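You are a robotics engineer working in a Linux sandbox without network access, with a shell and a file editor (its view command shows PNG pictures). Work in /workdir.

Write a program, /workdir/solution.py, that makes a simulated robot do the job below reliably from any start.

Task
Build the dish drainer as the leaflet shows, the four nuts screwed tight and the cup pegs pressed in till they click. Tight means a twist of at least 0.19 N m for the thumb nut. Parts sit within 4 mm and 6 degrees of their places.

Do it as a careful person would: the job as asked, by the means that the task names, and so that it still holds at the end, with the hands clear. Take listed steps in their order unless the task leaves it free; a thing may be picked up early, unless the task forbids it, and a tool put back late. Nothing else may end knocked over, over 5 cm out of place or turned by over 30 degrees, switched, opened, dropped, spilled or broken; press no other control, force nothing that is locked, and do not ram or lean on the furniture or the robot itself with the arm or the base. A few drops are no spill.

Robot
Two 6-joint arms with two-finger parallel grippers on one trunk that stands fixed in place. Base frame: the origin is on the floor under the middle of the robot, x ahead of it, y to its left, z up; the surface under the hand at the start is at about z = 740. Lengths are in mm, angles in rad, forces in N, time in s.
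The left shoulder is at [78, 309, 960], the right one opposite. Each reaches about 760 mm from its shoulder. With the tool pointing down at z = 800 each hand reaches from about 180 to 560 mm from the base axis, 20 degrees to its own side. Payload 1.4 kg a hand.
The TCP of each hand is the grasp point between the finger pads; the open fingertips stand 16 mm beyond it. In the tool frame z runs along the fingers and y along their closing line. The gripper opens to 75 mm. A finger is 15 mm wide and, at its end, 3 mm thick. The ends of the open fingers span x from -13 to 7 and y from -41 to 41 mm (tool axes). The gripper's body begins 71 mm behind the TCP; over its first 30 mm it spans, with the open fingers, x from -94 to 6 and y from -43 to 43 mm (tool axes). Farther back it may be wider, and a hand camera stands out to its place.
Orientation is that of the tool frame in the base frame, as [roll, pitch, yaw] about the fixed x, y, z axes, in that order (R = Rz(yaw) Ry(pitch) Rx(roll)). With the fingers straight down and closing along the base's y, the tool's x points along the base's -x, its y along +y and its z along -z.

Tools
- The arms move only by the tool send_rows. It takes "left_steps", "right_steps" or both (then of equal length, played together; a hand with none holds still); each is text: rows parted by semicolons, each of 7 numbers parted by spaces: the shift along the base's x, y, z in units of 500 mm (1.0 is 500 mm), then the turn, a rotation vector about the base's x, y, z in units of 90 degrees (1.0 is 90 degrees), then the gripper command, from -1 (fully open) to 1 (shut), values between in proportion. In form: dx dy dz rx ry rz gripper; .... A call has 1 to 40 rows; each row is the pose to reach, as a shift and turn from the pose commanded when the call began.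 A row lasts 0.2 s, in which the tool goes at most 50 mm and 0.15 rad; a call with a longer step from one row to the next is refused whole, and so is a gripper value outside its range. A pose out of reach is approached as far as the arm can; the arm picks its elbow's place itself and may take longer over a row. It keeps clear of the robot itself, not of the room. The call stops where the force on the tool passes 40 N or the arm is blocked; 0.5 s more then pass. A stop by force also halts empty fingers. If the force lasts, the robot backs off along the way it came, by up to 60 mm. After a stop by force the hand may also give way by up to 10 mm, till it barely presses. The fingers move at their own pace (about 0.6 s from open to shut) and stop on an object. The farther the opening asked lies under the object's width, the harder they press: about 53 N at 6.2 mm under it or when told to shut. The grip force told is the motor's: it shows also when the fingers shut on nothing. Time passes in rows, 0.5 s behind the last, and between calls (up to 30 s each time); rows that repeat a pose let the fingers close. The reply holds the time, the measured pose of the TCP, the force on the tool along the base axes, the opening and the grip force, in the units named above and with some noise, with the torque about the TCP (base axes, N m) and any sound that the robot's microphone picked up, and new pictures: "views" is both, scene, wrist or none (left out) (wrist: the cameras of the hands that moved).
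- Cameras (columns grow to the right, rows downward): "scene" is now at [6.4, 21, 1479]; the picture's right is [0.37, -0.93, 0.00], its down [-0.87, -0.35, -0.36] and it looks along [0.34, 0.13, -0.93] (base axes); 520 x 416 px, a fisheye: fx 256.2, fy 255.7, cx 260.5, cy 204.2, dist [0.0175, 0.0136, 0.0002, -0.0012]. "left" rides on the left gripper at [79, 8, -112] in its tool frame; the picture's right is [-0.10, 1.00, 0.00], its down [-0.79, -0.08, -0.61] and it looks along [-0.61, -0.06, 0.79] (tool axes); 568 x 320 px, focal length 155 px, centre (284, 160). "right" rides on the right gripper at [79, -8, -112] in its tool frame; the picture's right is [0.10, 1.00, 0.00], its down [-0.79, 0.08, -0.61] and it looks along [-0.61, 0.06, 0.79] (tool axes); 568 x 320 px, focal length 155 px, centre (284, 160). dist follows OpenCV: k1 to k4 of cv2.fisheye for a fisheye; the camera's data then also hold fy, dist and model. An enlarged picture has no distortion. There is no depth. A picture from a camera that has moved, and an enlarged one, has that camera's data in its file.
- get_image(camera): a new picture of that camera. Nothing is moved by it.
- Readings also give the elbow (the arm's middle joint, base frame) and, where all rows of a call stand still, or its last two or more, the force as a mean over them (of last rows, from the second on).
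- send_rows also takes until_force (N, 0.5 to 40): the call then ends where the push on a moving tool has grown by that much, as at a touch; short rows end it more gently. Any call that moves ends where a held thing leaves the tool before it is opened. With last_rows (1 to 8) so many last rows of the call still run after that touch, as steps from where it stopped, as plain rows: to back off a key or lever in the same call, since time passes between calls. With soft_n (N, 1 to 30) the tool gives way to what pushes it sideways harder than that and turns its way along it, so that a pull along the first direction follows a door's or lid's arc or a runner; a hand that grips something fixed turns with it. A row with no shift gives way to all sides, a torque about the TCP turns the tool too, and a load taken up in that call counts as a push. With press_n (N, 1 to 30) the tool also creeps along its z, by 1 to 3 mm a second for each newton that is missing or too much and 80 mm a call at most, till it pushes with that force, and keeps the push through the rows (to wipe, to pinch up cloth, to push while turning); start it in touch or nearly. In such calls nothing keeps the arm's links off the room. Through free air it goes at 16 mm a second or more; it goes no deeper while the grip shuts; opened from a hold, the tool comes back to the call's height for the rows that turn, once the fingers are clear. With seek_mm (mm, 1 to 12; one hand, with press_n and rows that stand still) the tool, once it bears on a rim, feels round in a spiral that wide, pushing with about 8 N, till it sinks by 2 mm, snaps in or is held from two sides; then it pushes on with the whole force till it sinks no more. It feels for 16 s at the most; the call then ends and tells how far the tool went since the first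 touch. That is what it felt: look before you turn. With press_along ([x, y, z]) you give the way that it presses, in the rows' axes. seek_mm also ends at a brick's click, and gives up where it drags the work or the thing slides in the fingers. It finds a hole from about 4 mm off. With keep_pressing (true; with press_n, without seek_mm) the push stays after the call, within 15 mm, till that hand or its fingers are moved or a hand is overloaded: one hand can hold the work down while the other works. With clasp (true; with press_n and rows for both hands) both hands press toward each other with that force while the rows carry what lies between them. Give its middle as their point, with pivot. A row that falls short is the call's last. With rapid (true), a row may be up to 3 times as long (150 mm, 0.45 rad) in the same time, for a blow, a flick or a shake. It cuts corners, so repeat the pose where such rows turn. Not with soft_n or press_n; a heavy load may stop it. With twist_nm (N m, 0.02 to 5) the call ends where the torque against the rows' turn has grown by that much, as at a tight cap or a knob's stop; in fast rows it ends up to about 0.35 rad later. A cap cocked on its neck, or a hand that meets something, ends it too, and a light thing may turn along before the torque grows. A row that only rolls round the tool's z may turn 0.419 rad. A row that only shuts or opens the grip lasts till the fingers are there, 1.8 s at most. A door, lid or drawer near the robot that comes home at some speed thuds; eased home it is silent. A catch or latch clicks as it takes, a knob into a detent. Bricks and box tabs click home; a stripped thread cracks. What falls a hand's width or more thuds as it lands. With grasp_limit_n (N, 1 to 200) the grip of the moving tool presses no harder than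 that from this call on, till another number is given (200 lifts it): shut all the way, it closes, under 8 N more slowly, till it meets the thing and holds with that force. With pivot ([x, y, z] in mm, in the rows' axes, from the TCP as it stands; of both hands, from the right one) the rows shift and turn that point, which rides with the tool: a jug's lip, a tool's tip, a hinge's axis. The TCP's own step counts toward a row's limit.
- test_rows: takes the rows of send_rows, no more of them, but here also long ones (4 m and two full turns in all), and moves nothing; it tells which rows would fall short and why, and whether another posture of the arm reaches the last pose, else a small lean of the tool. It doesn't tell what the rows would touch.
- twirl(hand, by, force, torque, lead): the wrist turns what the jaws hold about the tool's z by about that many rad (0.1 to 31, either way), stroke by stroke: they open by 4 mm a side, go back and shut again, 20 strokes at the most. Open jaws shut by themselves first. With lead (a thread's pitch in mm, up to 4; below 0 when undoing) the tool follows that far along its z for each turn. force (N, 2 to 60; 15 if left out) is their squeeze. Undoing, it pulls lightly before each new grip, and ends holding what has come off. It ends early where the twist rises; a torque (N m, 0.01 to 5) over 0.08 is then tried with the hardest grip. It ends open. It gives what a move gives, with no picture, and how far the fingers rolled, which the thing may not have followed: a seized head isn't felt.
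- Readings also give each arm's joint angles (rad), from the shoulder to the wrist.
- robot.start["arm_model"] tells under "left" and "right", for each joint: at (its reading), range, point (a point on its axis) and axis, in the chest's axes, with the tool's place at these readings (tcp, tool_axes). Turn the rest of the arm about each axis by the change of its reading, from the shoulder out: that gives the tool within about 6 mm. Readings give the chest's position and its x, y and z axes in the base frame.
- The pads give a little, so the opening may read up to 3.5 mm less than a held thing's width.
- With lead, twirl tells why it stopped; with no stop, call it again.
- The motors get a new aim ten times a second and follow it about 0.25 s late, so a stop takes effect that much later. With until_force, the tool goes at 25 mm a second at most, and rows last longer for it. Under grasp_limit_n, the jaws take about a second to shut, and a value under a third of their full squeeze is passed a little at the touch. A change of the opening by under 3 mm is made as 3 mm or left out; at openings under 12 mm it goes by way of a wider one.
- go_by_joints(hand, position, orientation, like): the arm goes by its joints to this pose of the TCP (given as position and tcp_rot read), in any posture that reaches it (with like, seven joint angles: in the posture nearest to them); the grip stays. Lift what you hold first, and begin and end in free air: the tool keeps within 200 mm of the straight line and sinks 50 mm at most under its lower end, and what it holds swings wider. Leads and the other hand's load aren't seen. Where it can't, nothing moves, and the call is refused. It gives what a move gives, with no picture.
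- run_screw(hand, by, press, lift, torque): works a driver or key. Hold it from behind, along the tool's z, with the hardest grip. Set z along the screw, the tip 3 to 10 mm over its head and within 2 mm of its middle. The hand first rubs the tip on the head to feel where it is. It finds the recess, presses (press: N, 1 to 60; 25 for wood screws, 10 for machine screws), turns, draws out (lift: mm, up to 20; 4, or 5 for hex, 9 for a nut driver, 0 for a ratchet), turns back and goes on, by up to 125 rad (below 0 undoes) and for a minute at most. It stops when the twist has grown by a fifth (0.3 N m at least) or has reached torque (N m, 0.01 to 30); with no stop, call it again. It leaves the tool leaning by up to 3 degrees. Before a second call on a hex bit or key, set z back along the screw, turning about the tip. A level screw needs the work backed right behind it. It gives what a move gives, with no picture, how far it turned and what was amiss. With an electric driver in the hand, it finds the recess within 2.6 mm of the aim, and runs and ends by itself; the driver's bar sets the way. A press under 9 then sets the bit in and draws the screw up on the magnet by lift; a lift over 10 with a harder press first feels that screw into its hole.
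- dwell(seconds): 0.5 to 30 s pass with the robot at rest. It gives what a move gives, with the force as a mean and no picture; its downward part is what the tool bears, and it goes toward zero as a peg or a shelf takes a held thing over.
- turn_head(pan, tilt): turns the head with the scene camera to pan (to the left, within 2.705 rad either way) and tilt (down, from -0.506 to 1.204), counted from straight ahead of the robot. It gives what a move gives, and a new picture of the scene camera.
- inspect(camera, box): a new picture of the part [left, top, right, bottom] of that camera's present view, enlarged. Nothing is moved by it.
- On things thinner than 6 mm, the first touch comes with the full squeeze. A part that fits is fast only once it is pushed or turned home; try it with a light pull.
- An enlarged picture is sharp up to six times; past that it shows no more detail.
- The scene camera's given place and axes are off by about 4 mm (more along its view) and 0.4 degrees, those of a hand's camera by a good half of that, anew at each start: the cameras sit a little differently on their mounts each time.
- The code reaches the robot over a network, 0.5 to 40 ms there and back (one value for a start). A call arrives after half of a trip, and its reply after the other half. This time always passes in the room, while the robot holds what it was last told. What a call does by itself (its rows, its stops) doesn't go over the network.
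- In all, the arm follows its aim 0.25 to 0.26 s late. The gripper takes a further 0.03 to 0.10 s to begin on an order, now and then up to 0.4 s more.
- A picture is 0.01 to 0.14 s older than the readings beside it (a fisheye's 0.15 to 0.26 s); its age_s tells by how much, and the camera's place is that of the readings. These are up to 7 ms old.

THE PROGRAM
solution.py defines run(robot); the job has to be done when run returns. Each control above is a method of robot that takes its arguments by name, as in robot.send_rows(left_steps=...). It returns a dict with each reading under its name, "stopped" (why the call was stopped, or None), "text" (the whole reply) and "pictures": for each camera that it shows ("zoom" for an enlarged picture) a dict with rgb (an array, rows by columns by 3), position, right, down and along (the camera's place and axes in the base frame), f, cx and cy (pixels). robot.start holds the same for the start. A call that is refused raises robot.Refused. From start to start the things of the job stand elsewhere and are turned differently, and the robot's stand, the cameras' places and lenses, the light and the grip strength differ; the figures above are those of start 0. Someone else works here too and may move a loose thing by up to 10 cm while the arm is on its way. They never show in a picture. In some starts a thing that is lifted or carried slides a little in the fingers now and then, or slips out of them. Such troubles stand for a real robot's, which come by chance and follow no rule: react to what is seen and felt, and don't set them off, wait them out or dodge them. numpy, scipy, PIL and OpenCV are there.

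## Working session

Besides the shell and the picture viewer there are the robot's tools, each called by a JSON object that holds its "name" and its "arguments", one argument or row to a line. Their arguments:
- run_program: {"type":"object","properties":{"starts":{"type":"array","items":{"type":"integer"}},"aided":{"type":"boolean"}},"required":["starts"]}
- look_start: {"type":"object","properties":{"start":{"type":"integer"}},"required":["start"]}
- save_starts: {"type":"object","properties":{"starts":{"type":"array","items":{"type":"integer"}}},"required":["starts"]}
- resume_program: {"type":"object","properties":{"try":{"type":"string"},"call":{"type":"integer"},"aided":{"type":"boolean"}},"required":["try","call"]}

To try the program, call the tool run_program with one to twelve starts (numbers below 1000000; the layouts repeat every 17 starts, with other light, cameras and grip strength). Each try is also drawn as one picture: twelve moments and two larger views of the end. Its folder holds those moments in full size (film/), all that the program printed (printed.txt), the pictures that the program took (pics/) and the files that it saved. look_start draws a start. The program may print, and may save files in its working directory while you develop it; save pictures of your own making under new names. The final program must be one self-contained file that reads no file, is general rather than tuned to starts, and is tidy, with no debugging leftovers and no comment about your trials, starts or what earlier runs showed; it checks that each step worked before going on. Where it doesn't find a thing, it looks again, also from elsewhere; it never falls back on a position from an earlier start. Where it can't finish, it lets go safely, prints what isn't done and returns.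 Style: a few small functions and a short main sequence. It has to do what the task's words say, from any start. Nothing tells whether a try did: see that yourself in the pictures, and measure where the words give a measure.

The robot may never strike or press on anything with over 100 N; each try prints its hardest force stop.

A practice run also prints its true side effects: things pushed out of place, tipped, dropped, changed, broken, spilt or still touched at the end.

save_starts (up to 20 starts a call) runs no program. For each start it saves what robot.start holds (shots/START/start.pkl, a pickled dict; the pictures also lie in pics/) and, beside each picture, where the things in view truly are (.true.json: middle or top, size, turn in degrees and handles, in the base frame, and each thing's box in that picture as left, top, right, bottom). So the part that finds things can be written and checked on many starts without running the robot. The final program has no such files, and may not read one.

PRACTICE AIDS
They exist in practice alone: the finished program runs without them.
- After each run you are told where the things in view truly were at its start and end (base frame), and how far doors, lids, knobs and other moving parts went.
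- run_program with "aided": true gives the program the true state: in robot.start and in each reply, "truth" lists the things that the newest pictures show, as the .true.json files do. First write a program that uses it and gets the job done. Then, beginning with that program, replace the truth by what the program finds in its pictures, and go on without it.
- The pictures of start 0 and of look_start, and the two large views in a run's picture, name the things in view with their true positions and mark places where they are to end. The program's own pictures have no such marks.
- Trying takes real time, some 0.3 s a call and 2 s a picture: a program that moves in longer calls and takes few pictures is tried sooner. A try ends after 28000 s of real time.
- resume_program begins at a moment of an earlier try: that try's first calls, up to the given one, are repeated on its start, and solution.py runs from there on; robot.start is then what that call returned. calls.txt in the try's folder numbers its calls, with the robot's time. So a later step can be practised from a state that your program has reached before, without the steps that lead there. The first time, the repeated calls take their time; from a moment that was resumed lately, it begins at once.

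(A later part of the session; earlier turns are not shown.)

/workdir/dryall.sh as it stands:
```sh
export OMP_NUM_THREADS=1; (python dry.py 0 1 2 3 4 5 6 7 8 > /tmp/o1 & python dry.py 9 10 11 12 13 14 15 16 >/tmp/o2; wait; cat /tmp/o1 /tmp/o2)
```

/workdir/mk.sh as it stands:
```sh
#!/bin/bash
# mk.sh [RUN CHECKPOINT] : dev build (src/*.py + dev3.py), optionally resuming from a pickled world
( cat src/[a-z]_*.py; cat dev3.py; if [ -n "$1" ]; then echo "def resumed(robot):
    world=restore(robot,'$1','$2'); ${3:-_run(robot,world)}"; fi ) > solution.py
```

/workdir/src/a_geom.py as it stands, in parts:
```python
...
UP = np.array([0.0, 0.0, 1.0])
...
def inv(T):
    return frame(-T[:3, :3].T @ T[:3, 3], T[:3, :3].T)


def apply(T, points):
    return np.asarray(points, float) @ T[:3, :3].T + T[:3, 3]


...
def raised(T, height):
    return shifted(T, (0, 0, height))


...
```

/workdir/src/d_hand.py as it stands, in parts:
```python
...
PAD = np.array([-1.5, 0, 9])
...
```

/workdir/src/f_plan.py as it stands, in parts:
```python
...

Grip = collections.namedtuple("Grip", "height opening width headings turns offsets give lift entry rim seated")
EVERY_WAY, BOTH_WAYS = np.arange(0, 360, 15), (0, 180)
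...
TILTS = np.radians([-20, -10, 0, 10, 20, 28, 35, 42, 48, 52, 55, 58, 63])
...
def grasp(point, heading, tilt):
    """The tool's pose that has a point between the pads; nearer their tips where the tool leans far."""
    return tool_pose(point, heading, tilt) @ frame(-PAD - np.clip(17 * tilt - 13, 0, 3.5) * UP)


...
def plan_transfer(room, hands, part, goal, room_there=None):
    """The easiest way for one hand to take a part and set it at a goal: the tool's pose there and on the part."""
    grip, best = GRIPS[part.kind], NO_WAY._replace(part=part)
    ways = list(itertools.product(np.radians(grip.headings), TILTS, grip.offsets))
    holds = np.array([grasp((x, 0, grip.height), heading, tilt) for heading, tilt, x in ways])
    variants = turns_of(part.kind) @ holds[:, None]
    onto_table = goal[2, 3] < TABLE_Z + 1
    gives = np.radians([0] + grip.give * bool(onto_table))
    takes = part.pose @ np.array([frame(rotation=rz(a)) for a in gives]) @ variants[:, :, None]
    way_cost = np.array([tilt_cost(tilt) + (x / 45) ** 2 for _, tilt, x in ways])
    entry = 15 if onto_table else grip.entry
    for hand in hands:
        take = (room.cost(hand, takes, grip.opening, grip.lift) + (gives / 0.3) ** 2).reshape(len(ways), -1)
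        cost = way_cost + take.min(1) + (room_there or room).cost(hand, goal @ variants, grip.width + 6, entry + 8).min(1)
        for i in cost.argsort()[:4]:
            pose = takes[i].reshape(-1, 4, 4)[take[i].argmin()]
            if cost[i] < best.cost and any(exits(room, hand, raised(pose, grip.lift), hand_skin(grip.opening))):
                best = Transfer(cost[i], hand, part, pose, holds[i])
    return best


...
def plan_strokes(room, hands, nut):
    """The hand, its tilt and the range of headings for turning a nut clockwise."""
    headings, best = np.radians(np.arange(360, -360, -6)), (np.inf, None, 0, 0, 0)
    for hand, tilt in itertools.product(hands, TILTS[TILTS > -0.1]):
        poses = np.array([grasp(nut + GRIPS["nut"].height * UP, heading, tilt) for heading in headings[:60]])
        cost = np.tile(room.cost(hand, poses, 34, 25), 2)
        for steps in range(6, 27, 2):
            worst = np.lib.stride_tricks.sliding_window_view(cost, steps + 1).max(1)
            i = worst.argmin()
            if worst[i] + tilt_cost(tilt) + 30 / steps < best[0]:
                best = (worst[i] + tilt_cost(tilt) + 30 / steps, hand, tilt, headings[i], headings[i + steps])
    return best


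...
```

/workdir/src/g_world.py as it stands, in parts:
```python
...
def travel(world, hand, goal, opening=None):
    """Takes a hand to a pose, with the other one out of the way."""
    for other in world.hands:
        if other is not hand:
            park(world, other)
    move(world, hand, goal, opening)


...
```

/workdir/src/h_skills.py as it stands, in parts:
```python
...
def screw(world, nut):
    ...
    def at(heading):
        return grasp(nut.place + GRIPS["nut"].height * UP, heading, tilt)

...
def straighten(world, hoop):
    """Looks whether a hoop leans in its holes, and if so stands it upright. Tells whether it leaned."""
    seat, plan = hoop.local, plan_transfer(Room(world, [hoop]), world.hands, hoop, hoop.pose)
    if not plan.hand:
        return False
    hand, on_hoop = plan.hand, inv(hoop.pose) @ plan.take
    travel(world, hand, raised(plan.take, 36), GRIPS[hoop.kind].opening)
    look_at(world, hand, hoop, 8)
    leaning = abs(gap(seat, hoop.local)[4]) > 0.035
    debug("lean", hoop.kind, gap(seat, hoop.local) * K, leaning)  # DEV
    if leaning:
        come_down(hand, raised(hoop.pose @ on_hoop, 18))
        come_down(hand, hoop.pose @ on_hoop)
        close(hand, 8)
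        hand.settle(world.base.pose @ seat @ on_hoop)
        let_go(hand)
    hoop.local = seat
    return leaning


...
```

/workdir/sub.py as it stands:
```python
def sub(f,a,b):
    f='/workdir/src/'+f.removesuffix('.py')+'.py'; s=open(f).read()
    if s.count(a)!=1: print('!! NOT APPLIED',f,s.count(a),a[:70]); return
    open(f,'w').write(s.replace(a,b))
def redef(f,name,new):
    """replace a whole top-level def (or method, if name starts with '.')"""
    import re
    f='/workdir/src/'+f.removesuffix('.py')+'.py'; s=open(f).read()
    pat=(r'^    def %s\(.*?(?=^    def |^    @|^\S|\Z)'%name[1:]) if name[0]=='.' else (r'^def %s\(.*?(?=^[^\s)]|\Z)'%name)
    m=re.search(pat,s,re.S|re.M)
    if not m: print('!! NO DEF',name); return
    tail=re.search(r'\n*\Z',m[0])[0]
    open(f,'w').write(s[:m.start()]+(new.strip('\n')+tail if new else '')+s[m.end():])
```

```bash
cd /workdir && sed -i "s#'src/#'#g" e1.py && python e1.py && time bash dryall.sh 2>&1 | cut -c1-420
```

```text
0 19s 1057s ~nut0.4 ~nut0.8 |S(-140,-20)1.6 l0.3 l0.1 | l0.0 (0,156) r0.0 (0,156) r0.5 (0,120) r1.5 (10,156) | r0.1 r0.0 r0.0 | l4.3 r0.0 r0.0 | l0.0 l0.0 l0.0 | r0.0 | r0.9
1 19s 1032s ~nut0.6 ~nut0.5 |S(-160,0)0.9 l0.4 l0.1 | l0.0 (0,156) r0.0 (0,156) r0.0 (0,132) r1.5 (10,156) | r0.1 r0.0 r0.3 | l4.7 r0.0 r0.0 | l0.0 l0.0 l0.0 | r0.7 | r0.0
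2 18s 1039s ~nut0.3 ~nut0.5 |S(-160,-50)0.1 l0.4 l0.0 | r0.0 (0,96) l0.0 (10,156) l0.0 (0,156) r0.2 (0,120) | r1.7 r2.3 Xinf R1.7 hoopS(-62,2)0.0 r0.6 hoopS(38,-2)0.0 | l4.6 r0.1 r0.0 | l0.0 l0.2 l0.7 | r0.0 | r0.0
3 19s 956s ~nut0.6 |S(-110,20)0.2 l0.6 l1.6 | r0.0 (0,156) r0.0 (0,156) r0.4 (20,96) r0.8 (35,96) | Xinf R2.0 hoopS(-33,3)0.0 r1.8 Xinf R3.2 ~div0.3 hoopS(-62,6)0.0 r0.7 Xinf R1.2 hoopS(-62,6)0.0 r0.2 hoopS(133,-15)0.0 | r4.8 r0.0 r0.0 | l0.7 l0.3 l0.0 | r0.0 | r0.3
4 15s 733s ~nut0.4 ~nut0.7 ~nut0.8 |S(-190,-10)0.0 l0.0 l0.0 | r0.0 (0,144) l0.0 (0,156) l0.0 (0,156) l0.0 (0,144) | r1.5 r1.0 r1.0 | Xinf <<no hand can bring a low hoop to its place ['add_part']>> FAIL again @attempt><lambda>>get_ready>survey
5 17s 1007s ~nut1.0 |S(-150,-40)0.0 l0.1 l1.0 | l0.0 (0,156) l0.0 (0,156) l0.3 (0,120) l0.7 (0,108) | r1.0 r1.2 Xinf R1.5 hoopS(-62,-0)0.0 r0.5 hoopS(38,0)0.0 | l4.9 r0.0 r0.0 | l0.0 l0.0 l0.1 | r0.0 | r0.0
6 15s 805s ~nut0.5 ~nut0.9 ~nut0.9 |S(-150,-10)0.0 l0.0 l0.0 | l0.0 (0,156) l0.0 (0,156) l0.0 (0,156) l0.2 (0,156) | r0.0 r0.0 r0.0 | r0.1 r0.0 Xinf <<no hand can bring a low hoop to its place ['add_part']>> FAIL again @attempt><lambda>>get_ready>survey
7 19s 1057s ~nut0.6 ~nut0.5 |S(-80,-10)0.0 l0.5 l0.1 | l0.0 (10,156) l0.0 (0,156) r0.0 (0,96) l1.1 (0,120) | r0.4 r0.1 r0.1 | Xinf R5.0 |S(33,-0)1.7 l4.0 r0.0 r0.0 | l0.0 l0.0 l0.0 | r0.0 | r0.0
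8 19s 1088s ~pot0.6 ~nut0.9 |S(-140,-20)0.7 l0.0 l0.0 | r0.0 (0,120) r0.0 (0,144) l0.0 (0,156) l0.0 (0,156) | r2.9 r2.5 r4.0 R1.5 hoopS(-33,1)0.0 r1.3 | l4.6 r0.1 r0.0 | l0.0 l0.2 l0.7 | l0.0 | r0.0
9 20s 1006s |S(-30,-20)inf l0.0 l0.0 | r0.0 (0,156) l0.0 (0,156) r0.2 (0,156) l3.1 (0,156) | l1.5 r1.6 r0.6 | l4.6 r0.1 r0.0 | l0.0 l0.0 l0.0 | r0.0 | r0.0
10 19s 1024s ~nut0.6 ~nut0.8 |S(-140,-10)0.0 l0.4 l0.1 | l0.0 (10,156) r0.0 (0,144) l0.0 (0,156) r1.1 (0,132) | r1.0 r0.6 r0.9 | l4.6 r0.1 r0.0 | l0.0 l0.0 l0.0 | r3.1 | r0.0
11 21s 1105s ~nut0.3 ~nut0.3 |S(-130,10)0.0 l0.1 l0.0 | r0.0 (0,156) r0.0 (0,156) r0.0 (0,156) l0.0 (0,156) | Xinf R0.7 hoopS(-23,24)0.0 r0.5 Xinf R2.6 ~div0.8 hoopS(-62,0)0.0 r0.1 r1.4 hoopS(65,-11)0.0 | Xinf R6.8 hoopS(24,23)0.0 l6.5 r0.0 r0.0 | l0.0 l0.0 l0.0 | r1.1 | r0.0
12 19s 1073s ~nut0.3 ~nut1.0 ~nut0.7 |S(-140,10)0.4 l0.2 l0.0 | r0.0 (0,156) l0.0 (0,156) r0.2 (0,132) l0.6 (0,144) | r0.2 r0.1 r0.1 | l4.7 r0.0 r0.0 | l0.0 l0.0 l0.3 | r0.0 | r0.0
13 17s 968s |S(-110,10)1.0 l0.0 l0.0 | l0.0 (0,156) r0.0 (0,156) r0.2 (0,156) r1.2 (0,156) | r1.8 r1.0 r0.9 | Xinf R6.6 |S(-0,-33)4.2 r4.1 r0.0 r0.0 | l0.0 l0.0 l0.0 | r0.4 | r0.0
14 20s 1064s ~nut2.0 ~nut2.6 ~nut3.5 |S(-140,20)0.1 l1.2 l0.3 | l0.0 (0,156) l0.2 (10,156) l1.0 (0,156) l5.1 (10,144) | r1.0 r1.7 Xinf R1.6 hoopS(-62,3)0.0 r0.6 hoopS(38,-3)0.0 | l5.1 r0.1 r0.1 | l0.0 l0.0 l0.0 | r1.5 | Xinf R11.5 r0.8
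15 20s 1026s ~nut0.5 ~nut0.5 |S(-110,30)0.1 l0.3 l0.0 | r0.0 (0,156) r0.0 (0,156) l0.7 (35,108) l1.1 (28,72) | r2.0 r1.7 Xinf R1.5 hoopS(-62,0)0.0 r0.5 hoopS(38,-0)0.0 | Xinf R4.6 |S(-0,33)0.0 l4.4 r0.1 r0.0 | l0.3 l0.0 l0.5 | r1.2 | r1.1
16 20s 1105s ~div0.5 ~nut0.4 |S(-110,20)0.7 l0.1 l0.1 | r0.0 (0,156) l0.0 (0,156) r0.9 (0,156) Xinf R2.7 hoopS(62,-2)0.0 r1.7 (0,156) hoopS(-38,2)0.0 | r0.3 r0.1 r0.1 | l6.2 r0.0 r0.0 | l0.0 l0.0 l0.0 | r0.0 | l0.3
real	2m40.111s
user	5m11.638s
sys	0m2.150s
```

```bash
cd /workdir && cat > e1.py <<'E'
exec(open('sub.py').read())
F,G,H,M='f_plan.py','g_world.py','h_skills.py','i_main.py'
s=open('src/f_plan.py').read()
a=s.index('Grip = collections'); b=s.index('TILTS =')
s=s[:a]+'''Grip = collections.namedtuple("Grip", "heights opening width headings turns offsets give lift entry rim seated")
EVERY_WAY, BOTH_WAYS = np.arange(0, 360, 15), (0, 180)
TWIST = [15, -15, 30, -30]
# Where the pads take each part and how far askew they may, only to move it over the table; the heights that clear its seats;
# how much too high it rests on the rim of its place, and under which height it must be inside.
GRIPS = {"rail": Grip((11,), 36, 24, (0,), BOTH_WAYS, (0, 25, -25, 50, -50), [], 15, 37, None, 6),
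         "nut": Grip((9.5,), 38, 25, (0,), EVERY_WAY, (0,), [], 15, 11, 5.3, 2.6),
         "tall hoop": Grip((107, 116), 26, 12, (90,), BOTH_WAYS, (0,), [], 36, 27, 20, 10),
         "low hoop": Grip((73, 81), 26, 12, (90,), BOTH_WAYS, (0,), [], 36, 27, 20, 10),
         "peg": Grip((85,), 34, 16, (0,), EVERY_WAY, (0,), [], 22, 21, 14.5, 9.5),
         "pot": Grip((68,), 75, 56, (0,), EVERY_WAY, (0,), [], 15, 16, 9.2, 4.6),
         "divider": Grip((85,), 40, 22, (0, 90), BOTH_WAYS, (0,), TWIST, 15, 84, 76, 10),
         "rim": Grip((17.5,), 20, 4, (0,), BOTH_WAYS, (0, 15, -15, 30, -30), [], 25, 25, None, None)}
'''+s[b:]
open('src/f_plan.py','w').write(s)
sub(F,'''    ways = list(itertools.product(np.radians(grip.headings), TILTS, grip.offsets))
    holds = np.array([grasp((x, 0, grip.height), heading, tilt) for heading, tilt, x in ways])''','''    ways = list(itertools.product(np.radians(grip.headings), TILTS, grip.offsets, grip.heights))
    holds = np.array([grasp((x, 0, z), heading, tilt) for heading, tilt, x, z in ways])''')
sub(F,'(x / 45) ** 2 for _, tilt, x in ways])','(x / 45) ** 2 + (z - grip.heights[0]) / 7 for _, tilt, x, z in ways])')
sub(F,'grasp(nut + GRIPS["nut"].height * UP','grasp(nut + GRIPS["nut"].heights[0] * UP')
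sub(H,'grasp(nut.place + GRIPS["nut"].height * UP','grasp(nut.place + GRIPS["nut"].heights[0] * UP')
sub(H,'''    hand, on_hoop = plan.hand, inv(hoop.pose) @ raised(plan.take, 9)
    travel(world, hand, raised(plan.take, 44), 19)
''','''    hand, on_hoop = plan.hand, inv(hoop.pose) @ plan.take
    on_hoop = raised(on_hoop, GRIPS[hoop.kind].heights[-1] - apply(on_hoop, PAD)[2])
    travel(world, hand, raised(hoop.pose @ on_hoop, 34), 19)
''')
E
python e1.py && grep -n "\.height\b" src/*.py dry.py; time bash dryall.sh 2>&1 | sed -E 's/^([0-9]+) [^|]*\|[^|]*\|[^|]*\|/\1/' | cut -c1-300
```

```text
0 r0.1 r0.0 r0.0 | r2.6 r0.0 r0.0 | l0.0 l0.0 l0.0 | r0.0 | r0.9
1 r0.1 r0.0 r0.3 | r2.6 r0.0 r0.0 | l0.0 l0.0 l0.0 | r0.7 | r0.0
2 r1.7 r2.3 Xinf R1.7 hoopS(-62,2)0.0 r0.6 hoopS(38,-2)0.0 | r2.7 r0.1 r0.0 | l0.0 l0.2 l0.7 | r0.0 | r0.0
3 Xinf R2.0 hoopS(-33,3)0.0 r1.8 Xinf R3.2 ~div0.3 hoopS(-62,6)0.0 r0.7 Xinf R1.2 hoopS(-62,6)0.0 r0.2 hoopS(133,-15)0.0 | r2.7 r0.0 r0.0 | l0.7 l0.3 l0.0 | r0.0 | r0.3
4 r1.5 r1.0 r1.0 | r2.7 r0.1 r0.0 | l0.0 l0.0 l0.0 | r0.0 | r0.0
5 r1.0 r1.2 Xinf R1.5 hoopS(-62,-0)0.0 r0.5 hoopS(38,0)0.0 | r3.5 r0.0 r0.0 | l0.0 l0.0 l0.1 | r0.0 | r0.0
6 r0.0 r0.0 r0.0 | r0.1 r0.0 r2.6 | l0.7 l0.3 l0.0 | r1.1 | r1.1
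7 r0.4 r0.1 r0.1 | r2.6 r0.0 r0.0 | l0.0 l0.0 l0.0 | r0.0 | r0.0
8 r2.9 r2.5 r4.0 R1.5 hoopS(-33,1)0.0 r1.3 | l3.7 r0.1 r0.0 | l0.0 l0.2 l0.7 | l0.0 | r0.0
9 l1.5 r1.6 r0.6 | l4.6 r0.1 r0.0 | l0.0 l0.0 l0.0 | r0.0 | r0.0
10 r1.0 r0.6 r0.9 | r3.7 r0.1 r0.0 | l0.0 l0.0 l0.0 | r3.1 | r0.0
11 Xinf R0.7 hoopS(-23,24)0.0 r0.5 Xinf R2.6 ~div0.8 hoopS(-62,0)0.0 r0.1 r1.4 hoopS(65,-11)0.0 | r2.6 r0.0 r0.0 | l0.0 l0.0 l0.0 | r1.1 | r0.0
12 r0.2 r0.1 r0.1 | r2.6 r0.0 r0.0 | l0.0 l0.0 l0.3 | r0.0 | r0.0
13 r1.8 r1.0 r0.9 | r3.0 r0.0 r0.0 | l0.0 l0.0 l0.0 | r0.4 | r0.0
14 r1.0 r1.7 Xinf R1.6 hoopS(-62,3)0.0 r0.6 hoopS(38,-3)0.0 | r4.8 r0.1 r0.1 | l0.0 l0.0 l0.0 | r1.5 | Xinf R11.5 r0.8
15 r2.0 r1.7 Xinf R1.5 hoopS(-62,0)0.0 r0.5 hoopS(38,-0)0.0 | r2.9 r0.0 r0.0 | l0.4 l0.0 l0.5 | r1.2 | r0.8
16 r0.3 r0.1 r0.1 | r2.6 r0.0 r0.0 | l0.0 l0.0 l0.0 | r0.0 | l0.3
real	2m54.213s
user	5m31.808s
sys	0m2.394s
```

```bash
cd /workdir && sed -i 's/Grip((73, 81), 26/Grip((73, 82, 84), 26/; s/(z - grip.heights\[0\]) \/ 7 for/(z - grip.heights[0]) \/ 8 for/' src/f_plan.py && (export OMP_NUM_THREADS=1; python dry.py 5 8 9 > /tmp/o1 & python dry.py 10 14 4 > /tmp/o2; wait; cat /tmp/o1 /tmp/o2) | sed -E 's/^([0-9]+) [^|]*\|[^|]*\|[^|]*\|/\1/' | cut -c1-300; ./mk.sh && python -c "import solution"
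```

```text
5 r1.0 r1.2 Xinf R1.5 hoopS(-62,-0)0.0 r0.5 hoopS(38,0)0.0 | r2.7 r0.0 r0.0 | l0.0 l0.0 l0.1 | r0.0 | r0.0
8 r2.9 r2.5 r4.0 R1.5 hoopS(-33,1)0.0 r1.3 | r2.8 r0.1 r0.0 | l0.0 l0.2 l0.7 | l0.0 | r0.0
9 l1.5 r1.6 r0.6 | r2.8 r0.1 r0.0 | l0.0 l0.0 l0.0 | r0.0 | r0.0
10 r1.0 r0.6 r0.9 | r2.7 r0.1 r0.0 | l0.0 l0.0 l0.0 | r3.1 | r0.0
14 r1.0 r1.7 Xinf R1.6 hoopS(-62,3)0.0 r0.6 hoopS(38,-3)0.0 | r3.0 r0.1 r0.1 | l0.0 l0.0 l0.0 | r1.5 | Xinf R11.5 r0.8
4 r1.5 r1.0 r1.0 | r2.7 r0.1 r0.0 | l0.0 l0.0 l0.0 | r0.0 | r0.0
```

{"name": "run_program", "arguments": {
  "starts": [103,104,105,107,110,111,112,113,115,116,118,128],
  "aided": true
}}

```text
start 103: the program ran to its end; ended at 3158 s after 1641 calls; force stops 0; side effects: none; picture: runs/054_start103/film.png
truly, at the start (base frame, mm): drainer base middle [505.0, -83.0, 761.0], turned -91.0 degrees; drainer rail middle [454.0, 111.0, 750.0], turned 2.0 degrees; drainer rail middle [445.0, 158.0, 750.0], turned 0.0 degrees; tall hoop middle [542.0, -337.0, 806.0], turned -3.0 degrees; tall hoop middle [500.0, -335.0, 806.0], turned -3.0 degrees; tall hoop middle [458.0, -333.0, 806.0], turned -3.0 degrees; low hoop middle [416.0, -330.0, 788.0], turned -3.0 degrees; low hoop middle [374.0, -328.0, 788.0], turned -3.0 degrees; low hoop middle [332.0, -326.0, 788.0], turned -3.0 degrees; cutlery pot middle [610.0, -414.0, 780.0], turned 2.0 degrees; pot divider middle [435.0, -479.0, 790.0], turned 97.0 degrees; thumb nut middle [341.0, -33.0, 747.0], turned 12.0 degrees; thumb nut middle [289.0, -200.0, 747.0], turned -22.0 degrees; thumb nut middle [274.0, -335.0, 747.0], turned 119.0 degrees; thumb nut middle [311.0, -481.0, 747.0], turned 58.0 degrees; cup peg middle [392.0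, 230.0, 795.0], turned -52.0 degrees
truly, at the end (base frame, mm): drainer base middle [364.0, -65.0, 761.0], turned -90.0 degrees; drainer rail middle [362.0, -65.0, 759.0], turned -90.0 degrees; drainer rail middle [442.0, -66.0, 759.0], turned -90.0 degrees; tall hoop middle [403.0, -49.0, 810.0], turned -90.0 degrees; tall hoop middle [402.0, -16.0, 810.0], turned -91.0 degrees; tall hoop middle [403.0, 19.0, 810.0], turned -90.0 degrees; low hoop middle [402.0, -151.0, 792.0], turned -91.0 degrees; low hoop middle [402.0, -117.0, 792.0], turned -90.0 degrees; low hoop middle [402.0, -83.0, 792.0], turned -91.0 degrees; cutlery pot middle [297.0, -166.0, 789.0], turned -47.0 degrees; pot divider middle [297.0, -166.0, 803.0], turned -92.0 degrees; thumb nut middle [443.0, 59.0, 776.0], turned -96.0 degrees; thumb nut middle [441.0, -191.0, 776.0], turned 146.0 degrees; thumb nut middle [361.0, -190.0, 776.0], turned -25.0 degrees; thumb nut middle [363.0, 60.0, 776.0], turned 16.0 degrees; cup peg middle [298.0, -85.0, 799.0], turned 104.0 degrees
Setback: the rail is not where it was
The drainer is built.
real time 1802

start 104: the program ran to its end; ended at 3142 s after 1752 calls; force stops 0; side effects: none; picture: runs/054_start104/film.png
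truly, at the start (base frame, mm): drainer base middle [552.0, 50.0, 761.0], turned -92.0 degrees; drainer rail middle [482.0, 238.0, 750.0], turned 0.0 degrees; drainer rail middle [561.0, 310.0, 750.0], turned 4.0 degrees; tall hoop middle [590.0, -221.0, 806.0], turned -2.0 degrees; tall hoop middle [548.0, -220.0, 806.0], turned -2.0 degrees; tall hoop middle [506.0, -218.0, 806.0], turned -2.0 degrees; low hoop middle [464.0, -217.0, 788.0], turned -2.0 degrees; low hoop middle [422.0, -216.0, 788.0], turned -2.0 degrees; low hoop middle [380.0, -215.0, 788.0], turned -2.0 degrees; cutlery pot middle [541.0, -378.0, 780.0], turned -54.0 degrees; pot divider middle [350.0, -358.0, 790.0], turned 76.0 degrees; thumb nut middle [415.0, 391.0, 747.0], turned -15.0 degrees; thumb nut middle [391.0, 126.0, 747.0], turned -94.0 degrees; thumb nut middle [333.0, -98.0, 747.0], turned 57.0 degrees; thumb nut middle [321.0, -275.0, 747.0], turned -46.0 degrees; cup peg middle [488.0, 409.0, 795.0], turned -96.0 degrees
truly, at the end (base frame, mm): drainer base middle [400.0, 6.0, 761.0], turned -95.0 degrees; drainer rail middle [398.0, 7.0, 759.0], turned -95.0 degrees; drainer rail middle [478.0, -1.0, 759.0], turned -95.0 degrees; tall hoop middle [439.0, 20.0, 810.0], turned -94.0 degrees; tall hoop middle [442.0, 52.0, 810.0], turned -95.0 degrees; tall hoop middle [445.0, 86.0, 810.0], turned -95.0 degrees; low hoop middle [430.0, -81.0, 792.0], turned -95.0 degrees; low hoop middle [433.0, -48.0, 792.0], turned -95.0 degrees; low hoop middle [436.0, -15.0, 793.0], turned -95.0 degrees; cutlery pot middle [325.0, -88.0, 789.0], turned 152.0 degrees; pot divider middle [325.0, -89.0, 803.0], turned -95.0 degrees; thumb nut middle [410.0, 131.0, 776.0], turned -33.0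 degrees; thumb nut middle [489.0, 124.0, 776.0], turned -66.0 degrees; thumb nut middle [466.0, -125.0, 776.0], turned 113.0 degrees; thumb nut middle [387.0, -118.0, 776.0], turned -175.0 degrees; cup peg middle [332.0, -7.0, 799.0], turned -110.0 degrees
The drainer is built.
real time 1893

start 105: the program ran to its end; ended at 3424 s after 1995 calls; force stops 0; side effects: none; picture: runs/054_start105/film.png
truly, at the start (base frame, mm): drainer base middle [547.0, -23.0, 761.0], turned 174.0 degrees; drainer rail middle [496.0, 196.0, 750.0], turned -3.0 degrees; drainer rail middle [453.0, 273.0, 750.0], turned 0.0 degrees; tall hoop middle [661.0, -277.0, 806.0], turned -6.0 degrees; tall hoop middle [619.0, -273.0, 806.0], turned -6.0 degrees; tall hoop middle [578.0, -268.0, 806.0], turned -6.0 degrees; low hoop middle [536.0, -264.0, 788.0], turned -6.0 degrees; low hoop middle [494.0, -260.0, 788.0], turned -6.0 degrees; low hoop middle [452.0, -256.0, 788.0], turned -6.0 degrees; cutlery pot middle [495.0, -388.0, 780.0], turned -101.0 degrees; pot divider middle [356.0, -291.0, 790.0], turned 177.0 degrees; thumb nut middle [335.0, -54.0, 747.0], turned -177.0 degrees; thumb nut middle [374.0, 144.0, 747.0], turned 166.0 degrees; thumb nut middle [317.0, 204.0, 747.0], turned -15.0 degrees; thumb nut middle [344.0, -157.0, 747.0], turned -153.0 degrees; cup peg middle [456.0, 337.0, 795.0], turned -81.0 degrees
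truly, at the end (base frame, mm): drainer base middle [441.0, -37.0, 761.0], turned 169.0 degrees; drainer rail middle [427.0, -114.0, 759.0], turned -11.0 degrees; drainer rail middle [441.0, -35.0, 759.0], turned -11.0 degrees; tall hoop middle [451.0, -78.0, 810.0], turned -11.0 degrees; tall hoop middle [484.0, -84.0, 810.0], turned -11.0 degrees; tall hoop middle [518.0, -92.0, 810.0], turned -11.0 degrees; low hoop middle [349.0, -57.0, 792.0], turned 169.0 degrees; low hoop middle [382.0, -64.0, 792.0], turned -11.0 degrees; low hoop middle [415.0, -71.0, 792.0], turned -11.0 degrees; cutlery pot middle [355.0, 47.0, 789.0], turned -14.0 degrees; pot divider middle [354.0, 46.0, 803.0], turned -11.0 degrees; thumb nut middle [319.0, -11.0, 776.0], turned -179.0 degrees; thumb nut middle [549.0, -138.0, 776.0], turned 82.0 degrees; thumb nut middle [564.0, -59.0, 776.0], turned -55.0 degrees; thumb nut middle [304.0, -89.0, 776.0], turned -157.0 degrees; cup peg middle [435.0, 31.0, 799.0], turned -118.0 degrees
The drainer is built.
real time 2094

start 107: the program ran to its end; ended at 3105 s after 1716 calls; force stops 0; side effects: none; picture: runs/054_start107/film.png
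truly, at the start (base frame, mm): drainer base middle [529.0, 60.0, 761.0], turned -89.0 degrees; drainer rail middle [492.0, 256.0, 750.0], turned -1.0 degrees; drainer rail middle [665.0, 315.0, 750.0], turned 173.0 degrees; tall hoop middle [585.0, -195.0, 806.0], turned 0.0 degrees; tall hoop middle [543.0, -195.0, 806.0], turned 0.0 degrees; tall hoop middle [501.0, -195.0, 806.0], turned 0.0 degrees; low hoop middle [459.0, -195.0, 788.0], turned 0.0 degrees; low hoop middle [417.0, -195.0, 788.0], turned 0.0 degrees; low hoop middle [375.0, -195.0, 788.0], turned 0.0 degrees; cutlery pot middle [503.0, -333.0, 780.0], turned 152.0 degrees; pot divider middle [393.0, -315.0, 790.0], turned 2.0 degrees; thumb nut middle [321.0, 359.0, 747.0], turned 48.0 degrees; thumb nut middle [312.0, 275.0, 747.0], turned -56.0 degrees; thumb nut middle [433.0, 319.0, 747.0], turned 151.0 degrees; thumb nut middle [352.0, -39.0, 747.0], turned 135.0 degrees; cup peg middle [437.0, 437.0, 795.0], turned -93.0 degrees
truly, at the end (base frame, mm): drainer base middle [394.0, 29.0, 761.0], turned -95.0 degrees; drainer rail middle [472.0, 23.0, 759.0], turned -95.0 degrees; drainer rail middle [393.0, 29.0, 759.0], turned 85.0 degrees; tall hoop middle [433.0, 43.0, 810.0], turned -94.0 degrees; tall hoop middle [437.0, 78.0, 810.0], turned -95.0 degrees; tall hoop middle [440.0, 109.0, 810.0], turned -95.0 degrees; low hoop middle [424.0, -59.0, 792.0], turned -95.0 degrees; low hoop middle [428.0, -27.0, 792.0], turned -95.0 degrees; low hoop middle [431.0, 9.0, 792.0], turned -95.0 degrees; cutlery pot middle [320.0, -65.0, 789.0], turned 32.0 degrees; pot divider middle [321.0, -65.0, 803.0], turned -95.0 degrees; thumb nut middle [483.0, 147.0, 776.0], turned -5.0 degrees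; thumb nut middle [403.0, 154.0, 776.0], turned -62.0 degrees; thumb nut middle [461.0, -102.0, 776.0], turned 152.0 degrees; thumb nut middle [381.0, -95.0, 776.0], turned 175.0 degrees; cup peg middle [332.0, 80.0, 800.0], turned -110.0 degrees
Setback: the nut is not where it was
The drainer is built.
real time 1825

start 110: the program ran to its end; ended at 5073 s after 2308 calls; force stops 0; side effects: none; picture: runs/054_start110/film.png
truly, at the start (base frame, mm): drainer base middle [489.0, 100.0, 761.0], turned -94.0 degrees; drainer rail middle [453.0, 304.0, 750.0], turned 5.0 degrees; drainer rail middle [445.0, 358.0, 750.0], turned 0.0 degrees; tall hoop middle [580.0, -145.0, 806.0], turned -3.0 degrees; tall hoop middle [538.0, -143.0, 806.0], turned -3.0 degrees; tall hoop middle [496.0, -141.0, 806.0], turned -3.0 degrees; low hoop middle [454.0, -139.0, 788.0], turned -3.0 degrees; low hoop middle [412.0, -137.0, 788.0], turned -3.0 degrees; low hoop middle [370.0, -135.0, 788.0], turned -3.0 degrees; cutlery pot middle [294.0, 2.0, 780.0], turned -145.0 degrees; pot divider middle [419.0, -293.0, 790.0], turned -101.0 degrees; thumb nut middle [265.0, 292.0, 747.0], turned -149.0 degrees; thumb nut middle [285.0, 162.0, 747.0], turned 20.0 degrees; thumb nut middle [330.0, -245.0, 747.0], turned -78.0 degrees; thumb nut middle [293.0, -123.0, 747.0], turned -153.0 degrees; cup peg middle [486.0, 464.0, 795.0], turned -107.0 degrees
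truly, at the end (base frame, mm): drainer base middle [349.0, 92.0, 761.0], turned -96.0 degrees; drainer rail middle [426.0, 84.0, 759.0], turned -96.0 degrees; drainer rail middle [347.0, 92.0, 759.0], turned -96.0 degrees; tall hoop middle [389.0, 108.0, 810.0], turned -96.0 degrees; tall hoop middle [392.0, 135.0, 810.0], turned -96.0 degrees; tall hoop middle [395.0, 176.0, 810.0], turned 84.0 degrees; low hoop middle [378.0, 3.0, 792.0], turned -96.0 degrees; low hoop middle [381.0, 35.0, 792.0], turned -96.0 degrees; low hoop middle [385.0, 72.0, 793.0], turned -96.0 degrees; cutlery pot middle [383.0, 497.0, 768.0], turned -169.0 degrees; pot divider middle [419.0, -293.0, 790.0], turned -101.0 degrees; thumb nut middle [335.0, -32.0, 776.0], turned -71.0 degrees; thumb nut middle [439.0, 209.0, 776.0], turned -90.0 degrees; thumb nut middle [414.0, -40.0, 776.0], turned 13.0 degrees; thumb nut middle [359.0, 217.0, 776.0], turned -97.0 degrees; cup peg middle [281.0, 79.0, 799.0], turned -126.0 degrees
Setback: the rail is not where it was
Setback: the rail is not where it was
Setback: the pot is not in the left hand
Setback: no pot is to be found
Setback: no pot is to be found
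Setback: no pot is to be found
Setback: no pot is to be found
Setback: no pot is to be found
Setback: no pot is to be found
Not done: pot not built in, divider not built in
real time 2502

start 111: the program ran to its end; ended at 3315 s after 1806 calls; force stops 0; side effects: none; picture: runs/054_start111/film.png
truly, at the start (base frame, mm): drainer base middle [364.0, 50.0, 761.0], turned -91.0 degrees; drainer rail middle [362.0, 249.0, 750.0], turned 5.0 degrees; drainer rail middle [362.0, 307.0, 750.0], turned 0.0 degrees; tall hoop middle [458.0, -193.0, 806.0], turned -2.0 degrees; tall hoop middle [416.0, -192.0, 806.0], turned -2.0 degrees; tall hoop middle [374.0, -191.0, 806.0], turned -2.0 degrees; low hoop middle [332.0, -190.0, 788.0], turned -2.0 degrees; low hoop middle [290.0, -188.0, 788.0], turned -2.0 degrees; low hoop middle [248.0, -187.0, 788.0], turned -2.0 degrees; cutlery pot middle [451.0, -373.0, 780.0], turned -141.0 degrees; pot divider middle [357.0, -317.0, 790.0], turned 48.0 degrees; thumb nut middle [260.0, 376.0, 747.0], turned -23.0 degrees; thumb nut middle [513.0, -74.0, 747.0], turned 123.0 degrees; thumb nut middle [181.0, -50.0, 747.0], turned 13.0 degrees; thumb nut middle [242.0, -363.0, 747.0], turned 21.0 degrees; cup peg middle [340.0, 385.0, 795.0], turned -77.0 degrees
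truly, at the end (base frame, mm): drainer base middle [334.0, 38.0, 761.0], turned -92.0 degrees; drainer rail middle [331.0, 38.0, 759.0], turned -92.0 degrees; drainer rail middle [412.0, 34.0, 759.0], turned -93.0 degrees; tall hoop middle [374.0, 87.0, 810.0], turned -92.0 degrees; tall hoop middle [372.0, 50.0, 810.0], turned -92.0 degrees; tall hoop middle [376.0, 121.0, 810.0], turned -92.0 degrees; low hoop middle [367.0, -49.0, 792.0], turned -92.0 degrees; low hoop middle [370.0, -14.0, 793.0], turned -92.0 degrees; low hoop middle [370.0, 19.0, 792.0], turned -92.0 degrees; cutlery pot middle [264.0, -60.0, 789.0], turned -161.0 degrees; pot divider middle [265.0, -61.0, 803.0], turned 88.0 degrees; thumb nut middle [417.0, 159.0, 776.0], turned 154.0 degrees; thumb nut middle [326.0, -87.0, 776.0], turned -157.0 degrees; thumb nut middle [337.0, 163.0, 776.0], turned -90.0 degrees; thumb nut middle [406.0, -90.0, 776.0], turned 134.0 degrees; cup peg middle [267.0, 21.0, 799.0], turned 177.0 degrees
Setback: the rail is not where it was
Setback: the rail is not where it was
Setback: the hoop holder is not where it was
The drainer is built.
real time 1943

start 112: the program ran to its end; ended at 3086 s after 1636 calls; force stops 0; side effects: none; picture: runs/054_start112/film.png
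truly, at the start (base frame, mm): drainer base middle [535.0, -16.0, 761.0], turned -87.0 degrees; drainer rail middle [535.0, 175.0, 750.0], turned 176.0 degrees; drainer rail middle [479.0, 238.0, 750.0], turned 5.0 degrees; tall hoop middle [533.0, -268.0, 806.0], turned 0.0 degrees; tall hoop middle [491.0, -268.0, 806.0], turned 0.0 degrees; tall hoop middle [449.0, -268.0, 806.0], turned 0.0 degrees; low hoop middle [407.0, -269.0, 788.0], turned 0.0 degrees; low hoop middle [365.0, -269.0, 788.0], turned 0.0 degrees; low hoop middle [323.0, -269.0, 788.0], turned 0.0 degrees; cutlery pot middle [758.0, -314.0, 780.0], turned 88.0 degrees; pot divider middle [374.0, -401.0, 790.0], turned -129.0 degrees; thumb nut middle [353.0, 27.0, 747.0], turned -125.0 degrees; thumb nut middle [333.0, -110.0, 747.0], turned -50.0 degrees; thumb nut middle [354.0, 167.0, 747.0], turned -27.0 degrees; thumb nut middle [635.0, -208.0, 747.0], turned -42.0 degrees; cup peg middle [342.0, 369.0, 795.0], turned -108.0 degrees
truly, at the end (base frame, mm): drainer base middle [402.0, -10.0, 761.0], turned -89.0 degrees; drainer rail middle [400.0, -10.0, 759.0], turned 91.0 degrees; drainer rail middle [480.0, -9.0, 759.0], turned -89.0 degrees; tall hoop middle [440.0, 8.0, 810.0], turned -89.0 degrees; tall hoop middle [439.0, 41.0, 810.0], turned -89.0 degrees; tall hoop middle [439.0, 76.0, 810.0], turned -89.0 degrees; low hoop middle [442.0, -94.0, 792.0], turned -89.0 degrees; low hoop middle [441.0, -60.0, 792.0], turned -89.0 degrees; low hoop middle [440.0, -27.0, 793.0], turned -89.0 degrees; cutlery pot middle [338.0, -111.0, 789.0], turned 162.0 degrees; pot divider middle [339.0, -111.0, 803.0], turned -89.0 degrees; thumb nut middle [478.0, 117.0, 776.0], turned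 -78.0 degrees; thumb nut middle [482.0, -133.0, 776.0], turned 80.0 degrees; thumb nut middle [398.0, 115.0, 776.0], turned -140.0 degrees; thumb nut middle [402.0, -135.0, 776.0], turned -100.0 degrees; cup peg middle [337.0, -31.0, 799.0], turned 120.0 degrees
Setback: the rail is not in the left hand
The drainer is built.
real time 1809

start 113: the program ran to its end; ended at 3355 s after 1846 calls; force stops 0; side effects: none; picture: runs/054_start113/film.png
truly, at the start (base frame, mm): drainer base middle [464.0, -30.0, 761.0], turned -89.0 degrees; drainer rail middle [439.0, 164.0, 750.0], turned 0.0 degrees; drainer rail middle [417.0, 234.0, 750.0], turned -1.0 degrees; tall hoop middle [633.0, -316.0, 806.0], turned 0.0 degrees; tall hoop middle [591.0, -316.0, 806.0], turned 0.0 degrees; tall hoop middle [549.0, -316.0, 806.0], turned 0.0 degrees; low hoop middle [507.0, -316.0, 788.0], turned 0.0 degrees; low hoop middle [465.0, -316.0, 788.0], turned 0.0 degrees; low hoop middle [423.0, -316.0, 788.0], turned 0.0 degrees; cutlery pot middle [634.0, -116.0, 780.0], turned -95.0 degrees; pot divider middle [343.0, -283.0, 790.0], turned -38.0 degrees; thumb nut middle [315.0, -124.0, 747.0], turned 85.0 degrees; thumb nut middle [268.0, -232.0, 747.0], turned -150.0 degrees; thumb nut middle [283.0, 50.0, 747.0], turned -124.0 degrees; thumb nut middle [377.0, -410.0, 747.0], turned 116.0 degrees; cup peg middle [432.0, 360.0, 795.0], turned -115.0 degrees
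truly, at the end (base frame, mm): drainer base middle [345.0, -23.0, 761.0], turned -92.0 degrees; drainer rail middle [423.0, -26.0, 759.0], turned -92.0 degrees; drainer rail middle [343.0, -23.0, 759.0], turned -92.0 degrees; tall hoop middle [384.0, -8.0, 810.0], turned 88.0 degrees; tall hoop middle [385.0, 25.0, 810.0], turned 88.0 degrees; tall hoop middle [386.0, 60.0, 810.0], turned 89.0 degrees; low hoop middle [380.0, -110.0, 792.0], turned -92.0 degrees; low hoop middle [381.0, -76.0, 792.0], turned -92.0 degrees; low hoop middle [382.0, -42.0, 792.0], turned -92.0 degrees; cutlery pot middle [276.0, -121.0, 789.0], turned -43.0 degrees; pot divider middle [277.0, -122.0, 803.0], turned 88.0 degrees; thumb nut middle [419.0, -151.0, 776.0], turned 57.0 degrees; thumb nut middle [347.0, 102.0, 776.0], turned -103.0 degrees; thumb nut middle [427.0, 99.0, 776.0], turned 102.0 degrees; thumb nut middle [339.0, -148.0, 776.0], turned 150.0 degrees; cup peg middle [283.0, 89.0, 799.0], turned -126.0 degrees
Setback: the nut is not where it was
Setback: the tall hoop is not in the right hand
The drainer is built.
real time 2024

start 115: the program ran to its end; ended at 3025 s after 1632 calls; force stops 0; side effects: none; picture: runs/054_start115/film.png
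truly, at the start (base frame, mm): drainer base middle [441.0, 44.0, 761.0], turned -90.0 degrees; drainer rail middle [377.0, 247.0, 750.0], turned -1.0 degrees; drainer rail middle [339.0, 314.0, 750.0], turned -3.0 degrees; tall hoop middle [537.0, -197.0, 806.0], turned -3.0 degrees; tall hoop middle [495.0, -195.0, 806.0], turned -3.0 degrees; tall hoop middle [453.0, -193.0, 806.0], turned -3.0 degrees; low hoop middle [411.0, -191.0, 788.0], turned -3.0 degrees; low hoop middle [369.0, -190.0, 788.0], turned -3.0 degrees; low hoop middle [327.0, -188.0, 788.0], turned -3.0 degrees; cutlery pot middle [583.0, -338.0, 780.0], turned 149.0 degrees; pot divider middle [303.0, -333.0, 790.0], turned -114.0 degrees; thumb nut middle [316.0, 419.0, 747.0], turned 18.0 degrees; thumb nut middle [240.0, -199.0, 747.0], turned 89.0 degrees; thumb nut middle [207.0, -314.0, 747.0], turned 49.0 degrees; thumb nut middle [228.0, -122.0, 747.0], turned -130.0 degrees; cup peg middle [415.0, 404.0, 795.0], turned -95.0 degrees
truly, at the end (base frame, mm): drainer base middle [337.0, 55.0, 761.0], turned -93.0 degrees; drainer rail middle [414.0, 51.0, 759.0], turned -93.0 degrees; drainer rail middle [334.0, 55.0, 759.0], turned -93.0 degrees; tall hoop middle [375.0, 70.0, 810.0], turned -93.0 degrees; tall hoop middle [377.0, 104.0, 810.0], turned -92.0 degrees; tall hoop middle [378.0, 138.0, 810.0], turned -92.0 degrees; low hoop middle [371.0, -31.0, 793.0], turned -92.0 degrees; low hoop middle [372.0, 2.0, 792.0], turned -93.0 degrees; low hoop middle [374.0, 38.0, 792.0], turned -92.0 degrees; cutlery pot middle [266.0, -41.0, 789.0], turned -141.0 degrees; pot divider middle [266.0, -42.0, 803.0], turned -93.0 degrees; thumb nut middle [420.0, 176.0, 776.0], turned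 -130.0 degrees; thumb nut middle [409.0, -74.0, 776.0], turned -2.0 degrees; thumb nut middle [340.0, 180.0, 776.0], turned 49.0 degrees; thumb nut middle [329.0, -70.0, 776.0], turned 146.0 degrees; cup peg middle [276.0, 168.0, 799.0], turned -107.0 degrees
Setback: the left arm falls short of [204.  65. 764.]
Setback: the rail is not where it was
The drainer is built.
real time 1845

start 116: the program ran to its end; ended at 3366 s after 1943 calls; force stops 0; side effects: none; picture: runs/054_start116/film.png
truly, at the start (base frame, mm): drainer base middle [575.0, -52.0, 761.0], turned -88.0 degrees; drainer rail middle [504.0, 158.0, 750.0], turned 2.0 degrees; drainer rail middle [543.0, 216.0, 750.0], turned 4.0 degrees; tall hoop middle [581.0, -304.0, 806.0], turned -3.0 degrees; tall hoop middle [539.0, -302.0, 806.0], turned -3.0 degrees; tall hoop middle [497.0, -300.0, 806.0], turned -3.0 degrees; low hoop middle [455.0, -298.0, 788.0], turned -3.0 degrees; low hoop middle [413.0, -296.0, 788.0], turned -3.0 degrees; low hoop middle [371.0, -294.0, 788.0], turned -3.0 degrees; cutlery pot middle [681.0, -291.0, 780.0], turned 131.0 degrees; pot divider middle [771.0, -394.0, 790.0], turned -58.0 degrees; thumb nut middle [733.0, 93.0, 747.0], turned 83.0 degrees; thumb nut middle [419.0, 30.0, 747.0], turned -83.0 degrees; thumb nut middle [408.0, 86.0, 747.0], turned 119.0 degrees; thumb nut middle [362.0, -4.0, 747.0], turned -81.0 degrees; cup peg middle [391.0, 292.0, 795.0], turned -73.0 degrees
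truly, at the end (base frame, mm): drainer base middle [440.0, -28.0, 761.0], turned -89.0 degrees; drainer rail middle [438.0, -28.0, 759.0], turned -90.0 degrees; drainer rail middle [518.0, -28.0, 759.0], turned -89.0 degrees; tall hoop middle [478.0, -9.0, 810.0], turned -89.0 degrees; tall hoop middle [477.0, 23.0, 810.0], turned -89.0 degrees; tall hoop middle [478.0, 57.0, 810.0], turned -89.0 degrees; low hoop middle [479.0, -113.0, 792.0], turned -89.0 degrees; low hoop middle [478.0, -79.0, 792.0], turned -89.0 degrees; low hoop middle [479.0, -45.0, 792.0], turned -90.0 degrees; cutlery pot middle [376.0, -128.0, 789.0], turned 121.0 degrees; pot divider middle [376.0, -127.0, 803.0], turned -90.0 degrees; thumb nut middle [519.0, -152.0, 776.0], turned 67.0 degrees; thumb nut middle [437.0, 97.0, 776.0], turned -53.0 degrees; thumb nut middle [439.0, -153.0, 776.0], turned 30.0 degrees; thumb nut middle [517.0, 98.0, 776.0], turned 122.0 degrees; cup peg middle [373.0, 81.0, 799.0], turned -60.0 degrees
The drainer is built.
real time 1931

start 118: the program ran to its end; ended at 3788 s after 2056 calls; force stops 0; side effects: none; picture: runs/054_start118/film.png
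truly, at the start (base frame, mm): drainer base middle [449.0, -42.0, 761.0], turned -91.0 degrees; drainer rail middle [385.0, 158.0, 750.0], turned 179.0 degrees; drainer rail middle [462.0, 217.0, 750.0], turned -178.0 degrees; tall hoop middle [475.0, -320.0, 806.0], turned -2.0 degrees; tall hoop middle [433.0, -319.0, 806.0], turned -2.0 degrees; tall hoop middle [391.0, -317.0, 806.0], turned -2.0 degrees; low hoop middle [349.0, -316.0, 788.0], turned -2.0 degrees; low hoop middle [307.0, -315.0, 788.0], turned -2.0 degrees; low hoop middle [265.0, -313.0, 788.0], turned -2.0 degrees; cutlery pot middle [251.0, -433.0, 780.0], turned 32.0 degrees; pot divider middle [256.0, -104.0, 790.0], turned 89.0 degrees; thumb nut middle [288.0, -214.0, 747.0], turned -118.0 degrees; thumb nut middle [213.0, -310.0, 747.0], turned 80.0 degrees; thumb nut middle [242.0, 89.0, 747.0], turned -89.0 degrees; thumb nut middle [546.0, -282.0, 747.0], turned 23.0 degrees; cup peg middle [358.0, 299.0, 795.0], turned -72.0 degrees
truly, at the end (base frame, mm): drainer base middle [364.0, -54.0, 761.0], turned -88.0 degrees; drainer rail middle [442.0, -51.0, 759.0], turned 92.0 degrees; drainer rail middle [363.0, -54.0, 759.0], turned 92.0 degrees; tall hoop middle [402.0, -36.0, 810.0], turned -87.0 degrees; tall hoop middle [400.0, -2.0, 810.0], turned -87.0 degrees; tall hoop middle [399.0, 34.0, 810.0], turned -88.0 degrees; low hoop middle [406.0, -138.0, 792.0], turned -88.0 degrees; low hoop middle [405.0, -104.0, 792.0], turned -88.0 degrees; low hoop middle [403.0, -70.0, 792.0], turned -87.0 degrees; cutlery pot middle [303.0, -158.0, 789.0], turned 114.0 degrees; pot divider middle [304.0, -159.0, 803.0], turned 92.0 degrees; thumb nut middle [447.0, -176.0, 776.0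], turned 113.0 degrees; thumb nut middle [367.0, -179.0, 776.0], turned -33.0 degrees; thumb nut middle [437.0, 74.0, 776.0], turned 140.0 degrees; thumb nut middle [358.0, 71.0, 776.0], turned -141.0 degrees; cup peg middle [294.0, 53.0, 800.0], turned -57.0 degrees
Setback: the right arm falls short of [211.  26. 767.]
Setback: the rail is not where it was
Setback: the nut is not seen where it was
Setback: the low hoop is not seen where it was
The drainer is built.
real time 2368

start 128: the program ran to its end; ended at 2395 s after 1281 calls; force stops 0; side effects: none; picture: runs/054_start128/film.png
truly, at the start (base frame, mm): drainer base middle [364.0, 50.0, 761.0], turned -91.0 degrees; drainer rail middle [362.0, 249.0, 750.0], turned 5.0 degrees; drainer rail middle [362.0, 307.0, 750.0], turned 0.0 degrees; tall hoop middle [458.0, -193.0, 806.0], turned -2.0 degrees; tall hoop middle [416.0, -192.0, 806.0], turned -2.0 degrees; tall hoop middle [374.0, -191.0, 806.0], turned -2.0 degrees; low hoop middle [332.0, -190.0, 788.0], turned -2.0 degrees; low hoop middle [290.0, -188.0, 788.0], turned -2.0 degrees; low hoop middle [248.0, -187.0, 788.0], turned -2.0 degrees; cutlery pot middle [451.0, -373.0, 780.0], turned -141.0 degrees; pot divider middle [357.0, -317.0, 790.0], turned 48.0 degrees; thumb nut middle [260.0, 376.0, 747.0], turned -23.0 degrees; thumb nut middle [513.0, -74.0, 747.0], turned 123.0 degrees; thumb nut middle [181.0, -50.0, 747.0], turned 13.0 degrees; thumb nut middle [242.0, -363.0, 747.0], turned 21.0 degrees; cup peg middle [340.0, 385.0, 795.0], turned -77.0 degrees
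truly, at the end (base frame, mm): drainer base middle [331.0, 34.0, 761.0], turned -93.0 degrees; drainer rail middle [329.0, 34.0, 759.0], turned -93.0 degrees; drainer rail middle [408.0, 30.0, 759.0], turned -93.0 degrees; tall hoop middle [458.0, -193.0, 806.0], turned -2.0 degrees; tall hoop middle [416.0, -192.0, 806.0], turned -2.0 degrees; tall hoop middle [374.0, -191.0, 806.0], turned -2.0 degrees; low hoop middle [332.0, -190.0, 788.0], turned -2.0 degrees; low hoop middle [290.0, -188.0, 788.0], turned -2.0 degrees; low hoop middle [248.0, -187.0, 788.0], turned -2.0 degrees; cutlery pot middle [451.0, -373.0, 780.0], turned -141.0 degrees; pot divider middle [357.0, -317.0, 790.0], turned 48.0 degrees; thumb nut middle [416.0, 154.0, 776.0], turned 153.0 degrees; thumb nut middle [322.0, -91.0, 776.0], turned -14.0 degrees; thumb nut middle [424.0, 267.0, 753.0], turned -50.0 degrees; thumb nut middle [402.0, -95.0, 776.0], turned 164.0 degrees; cup peg middle [340.0, 385.0, 795.0], turned -77.0 degrees
Setback: the rail is not where it was
Setback: the nut is not where it was
Setback: the nut or its place is not to be seen
Setback: the nut or its place is not to be seen
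Setback: the nut or its place is not to be seen
Setback: the nut or its place is not to be seen
Setback: the nut or its place is not to be seen
Setback: the nut or its place is not to be seen
Setback: the nut or its place is not to be seen
Setback: the nut or its place is not to be seen
Not done: nut not built in, tall hoop not built in, tall hoop not built in, tall hoop not built in, low hoop not built in, low hoop not built in, low hoop not built in, peg not built in, peg not built in, peg not built in, pot not built in, divider not built in
real time 1757
```

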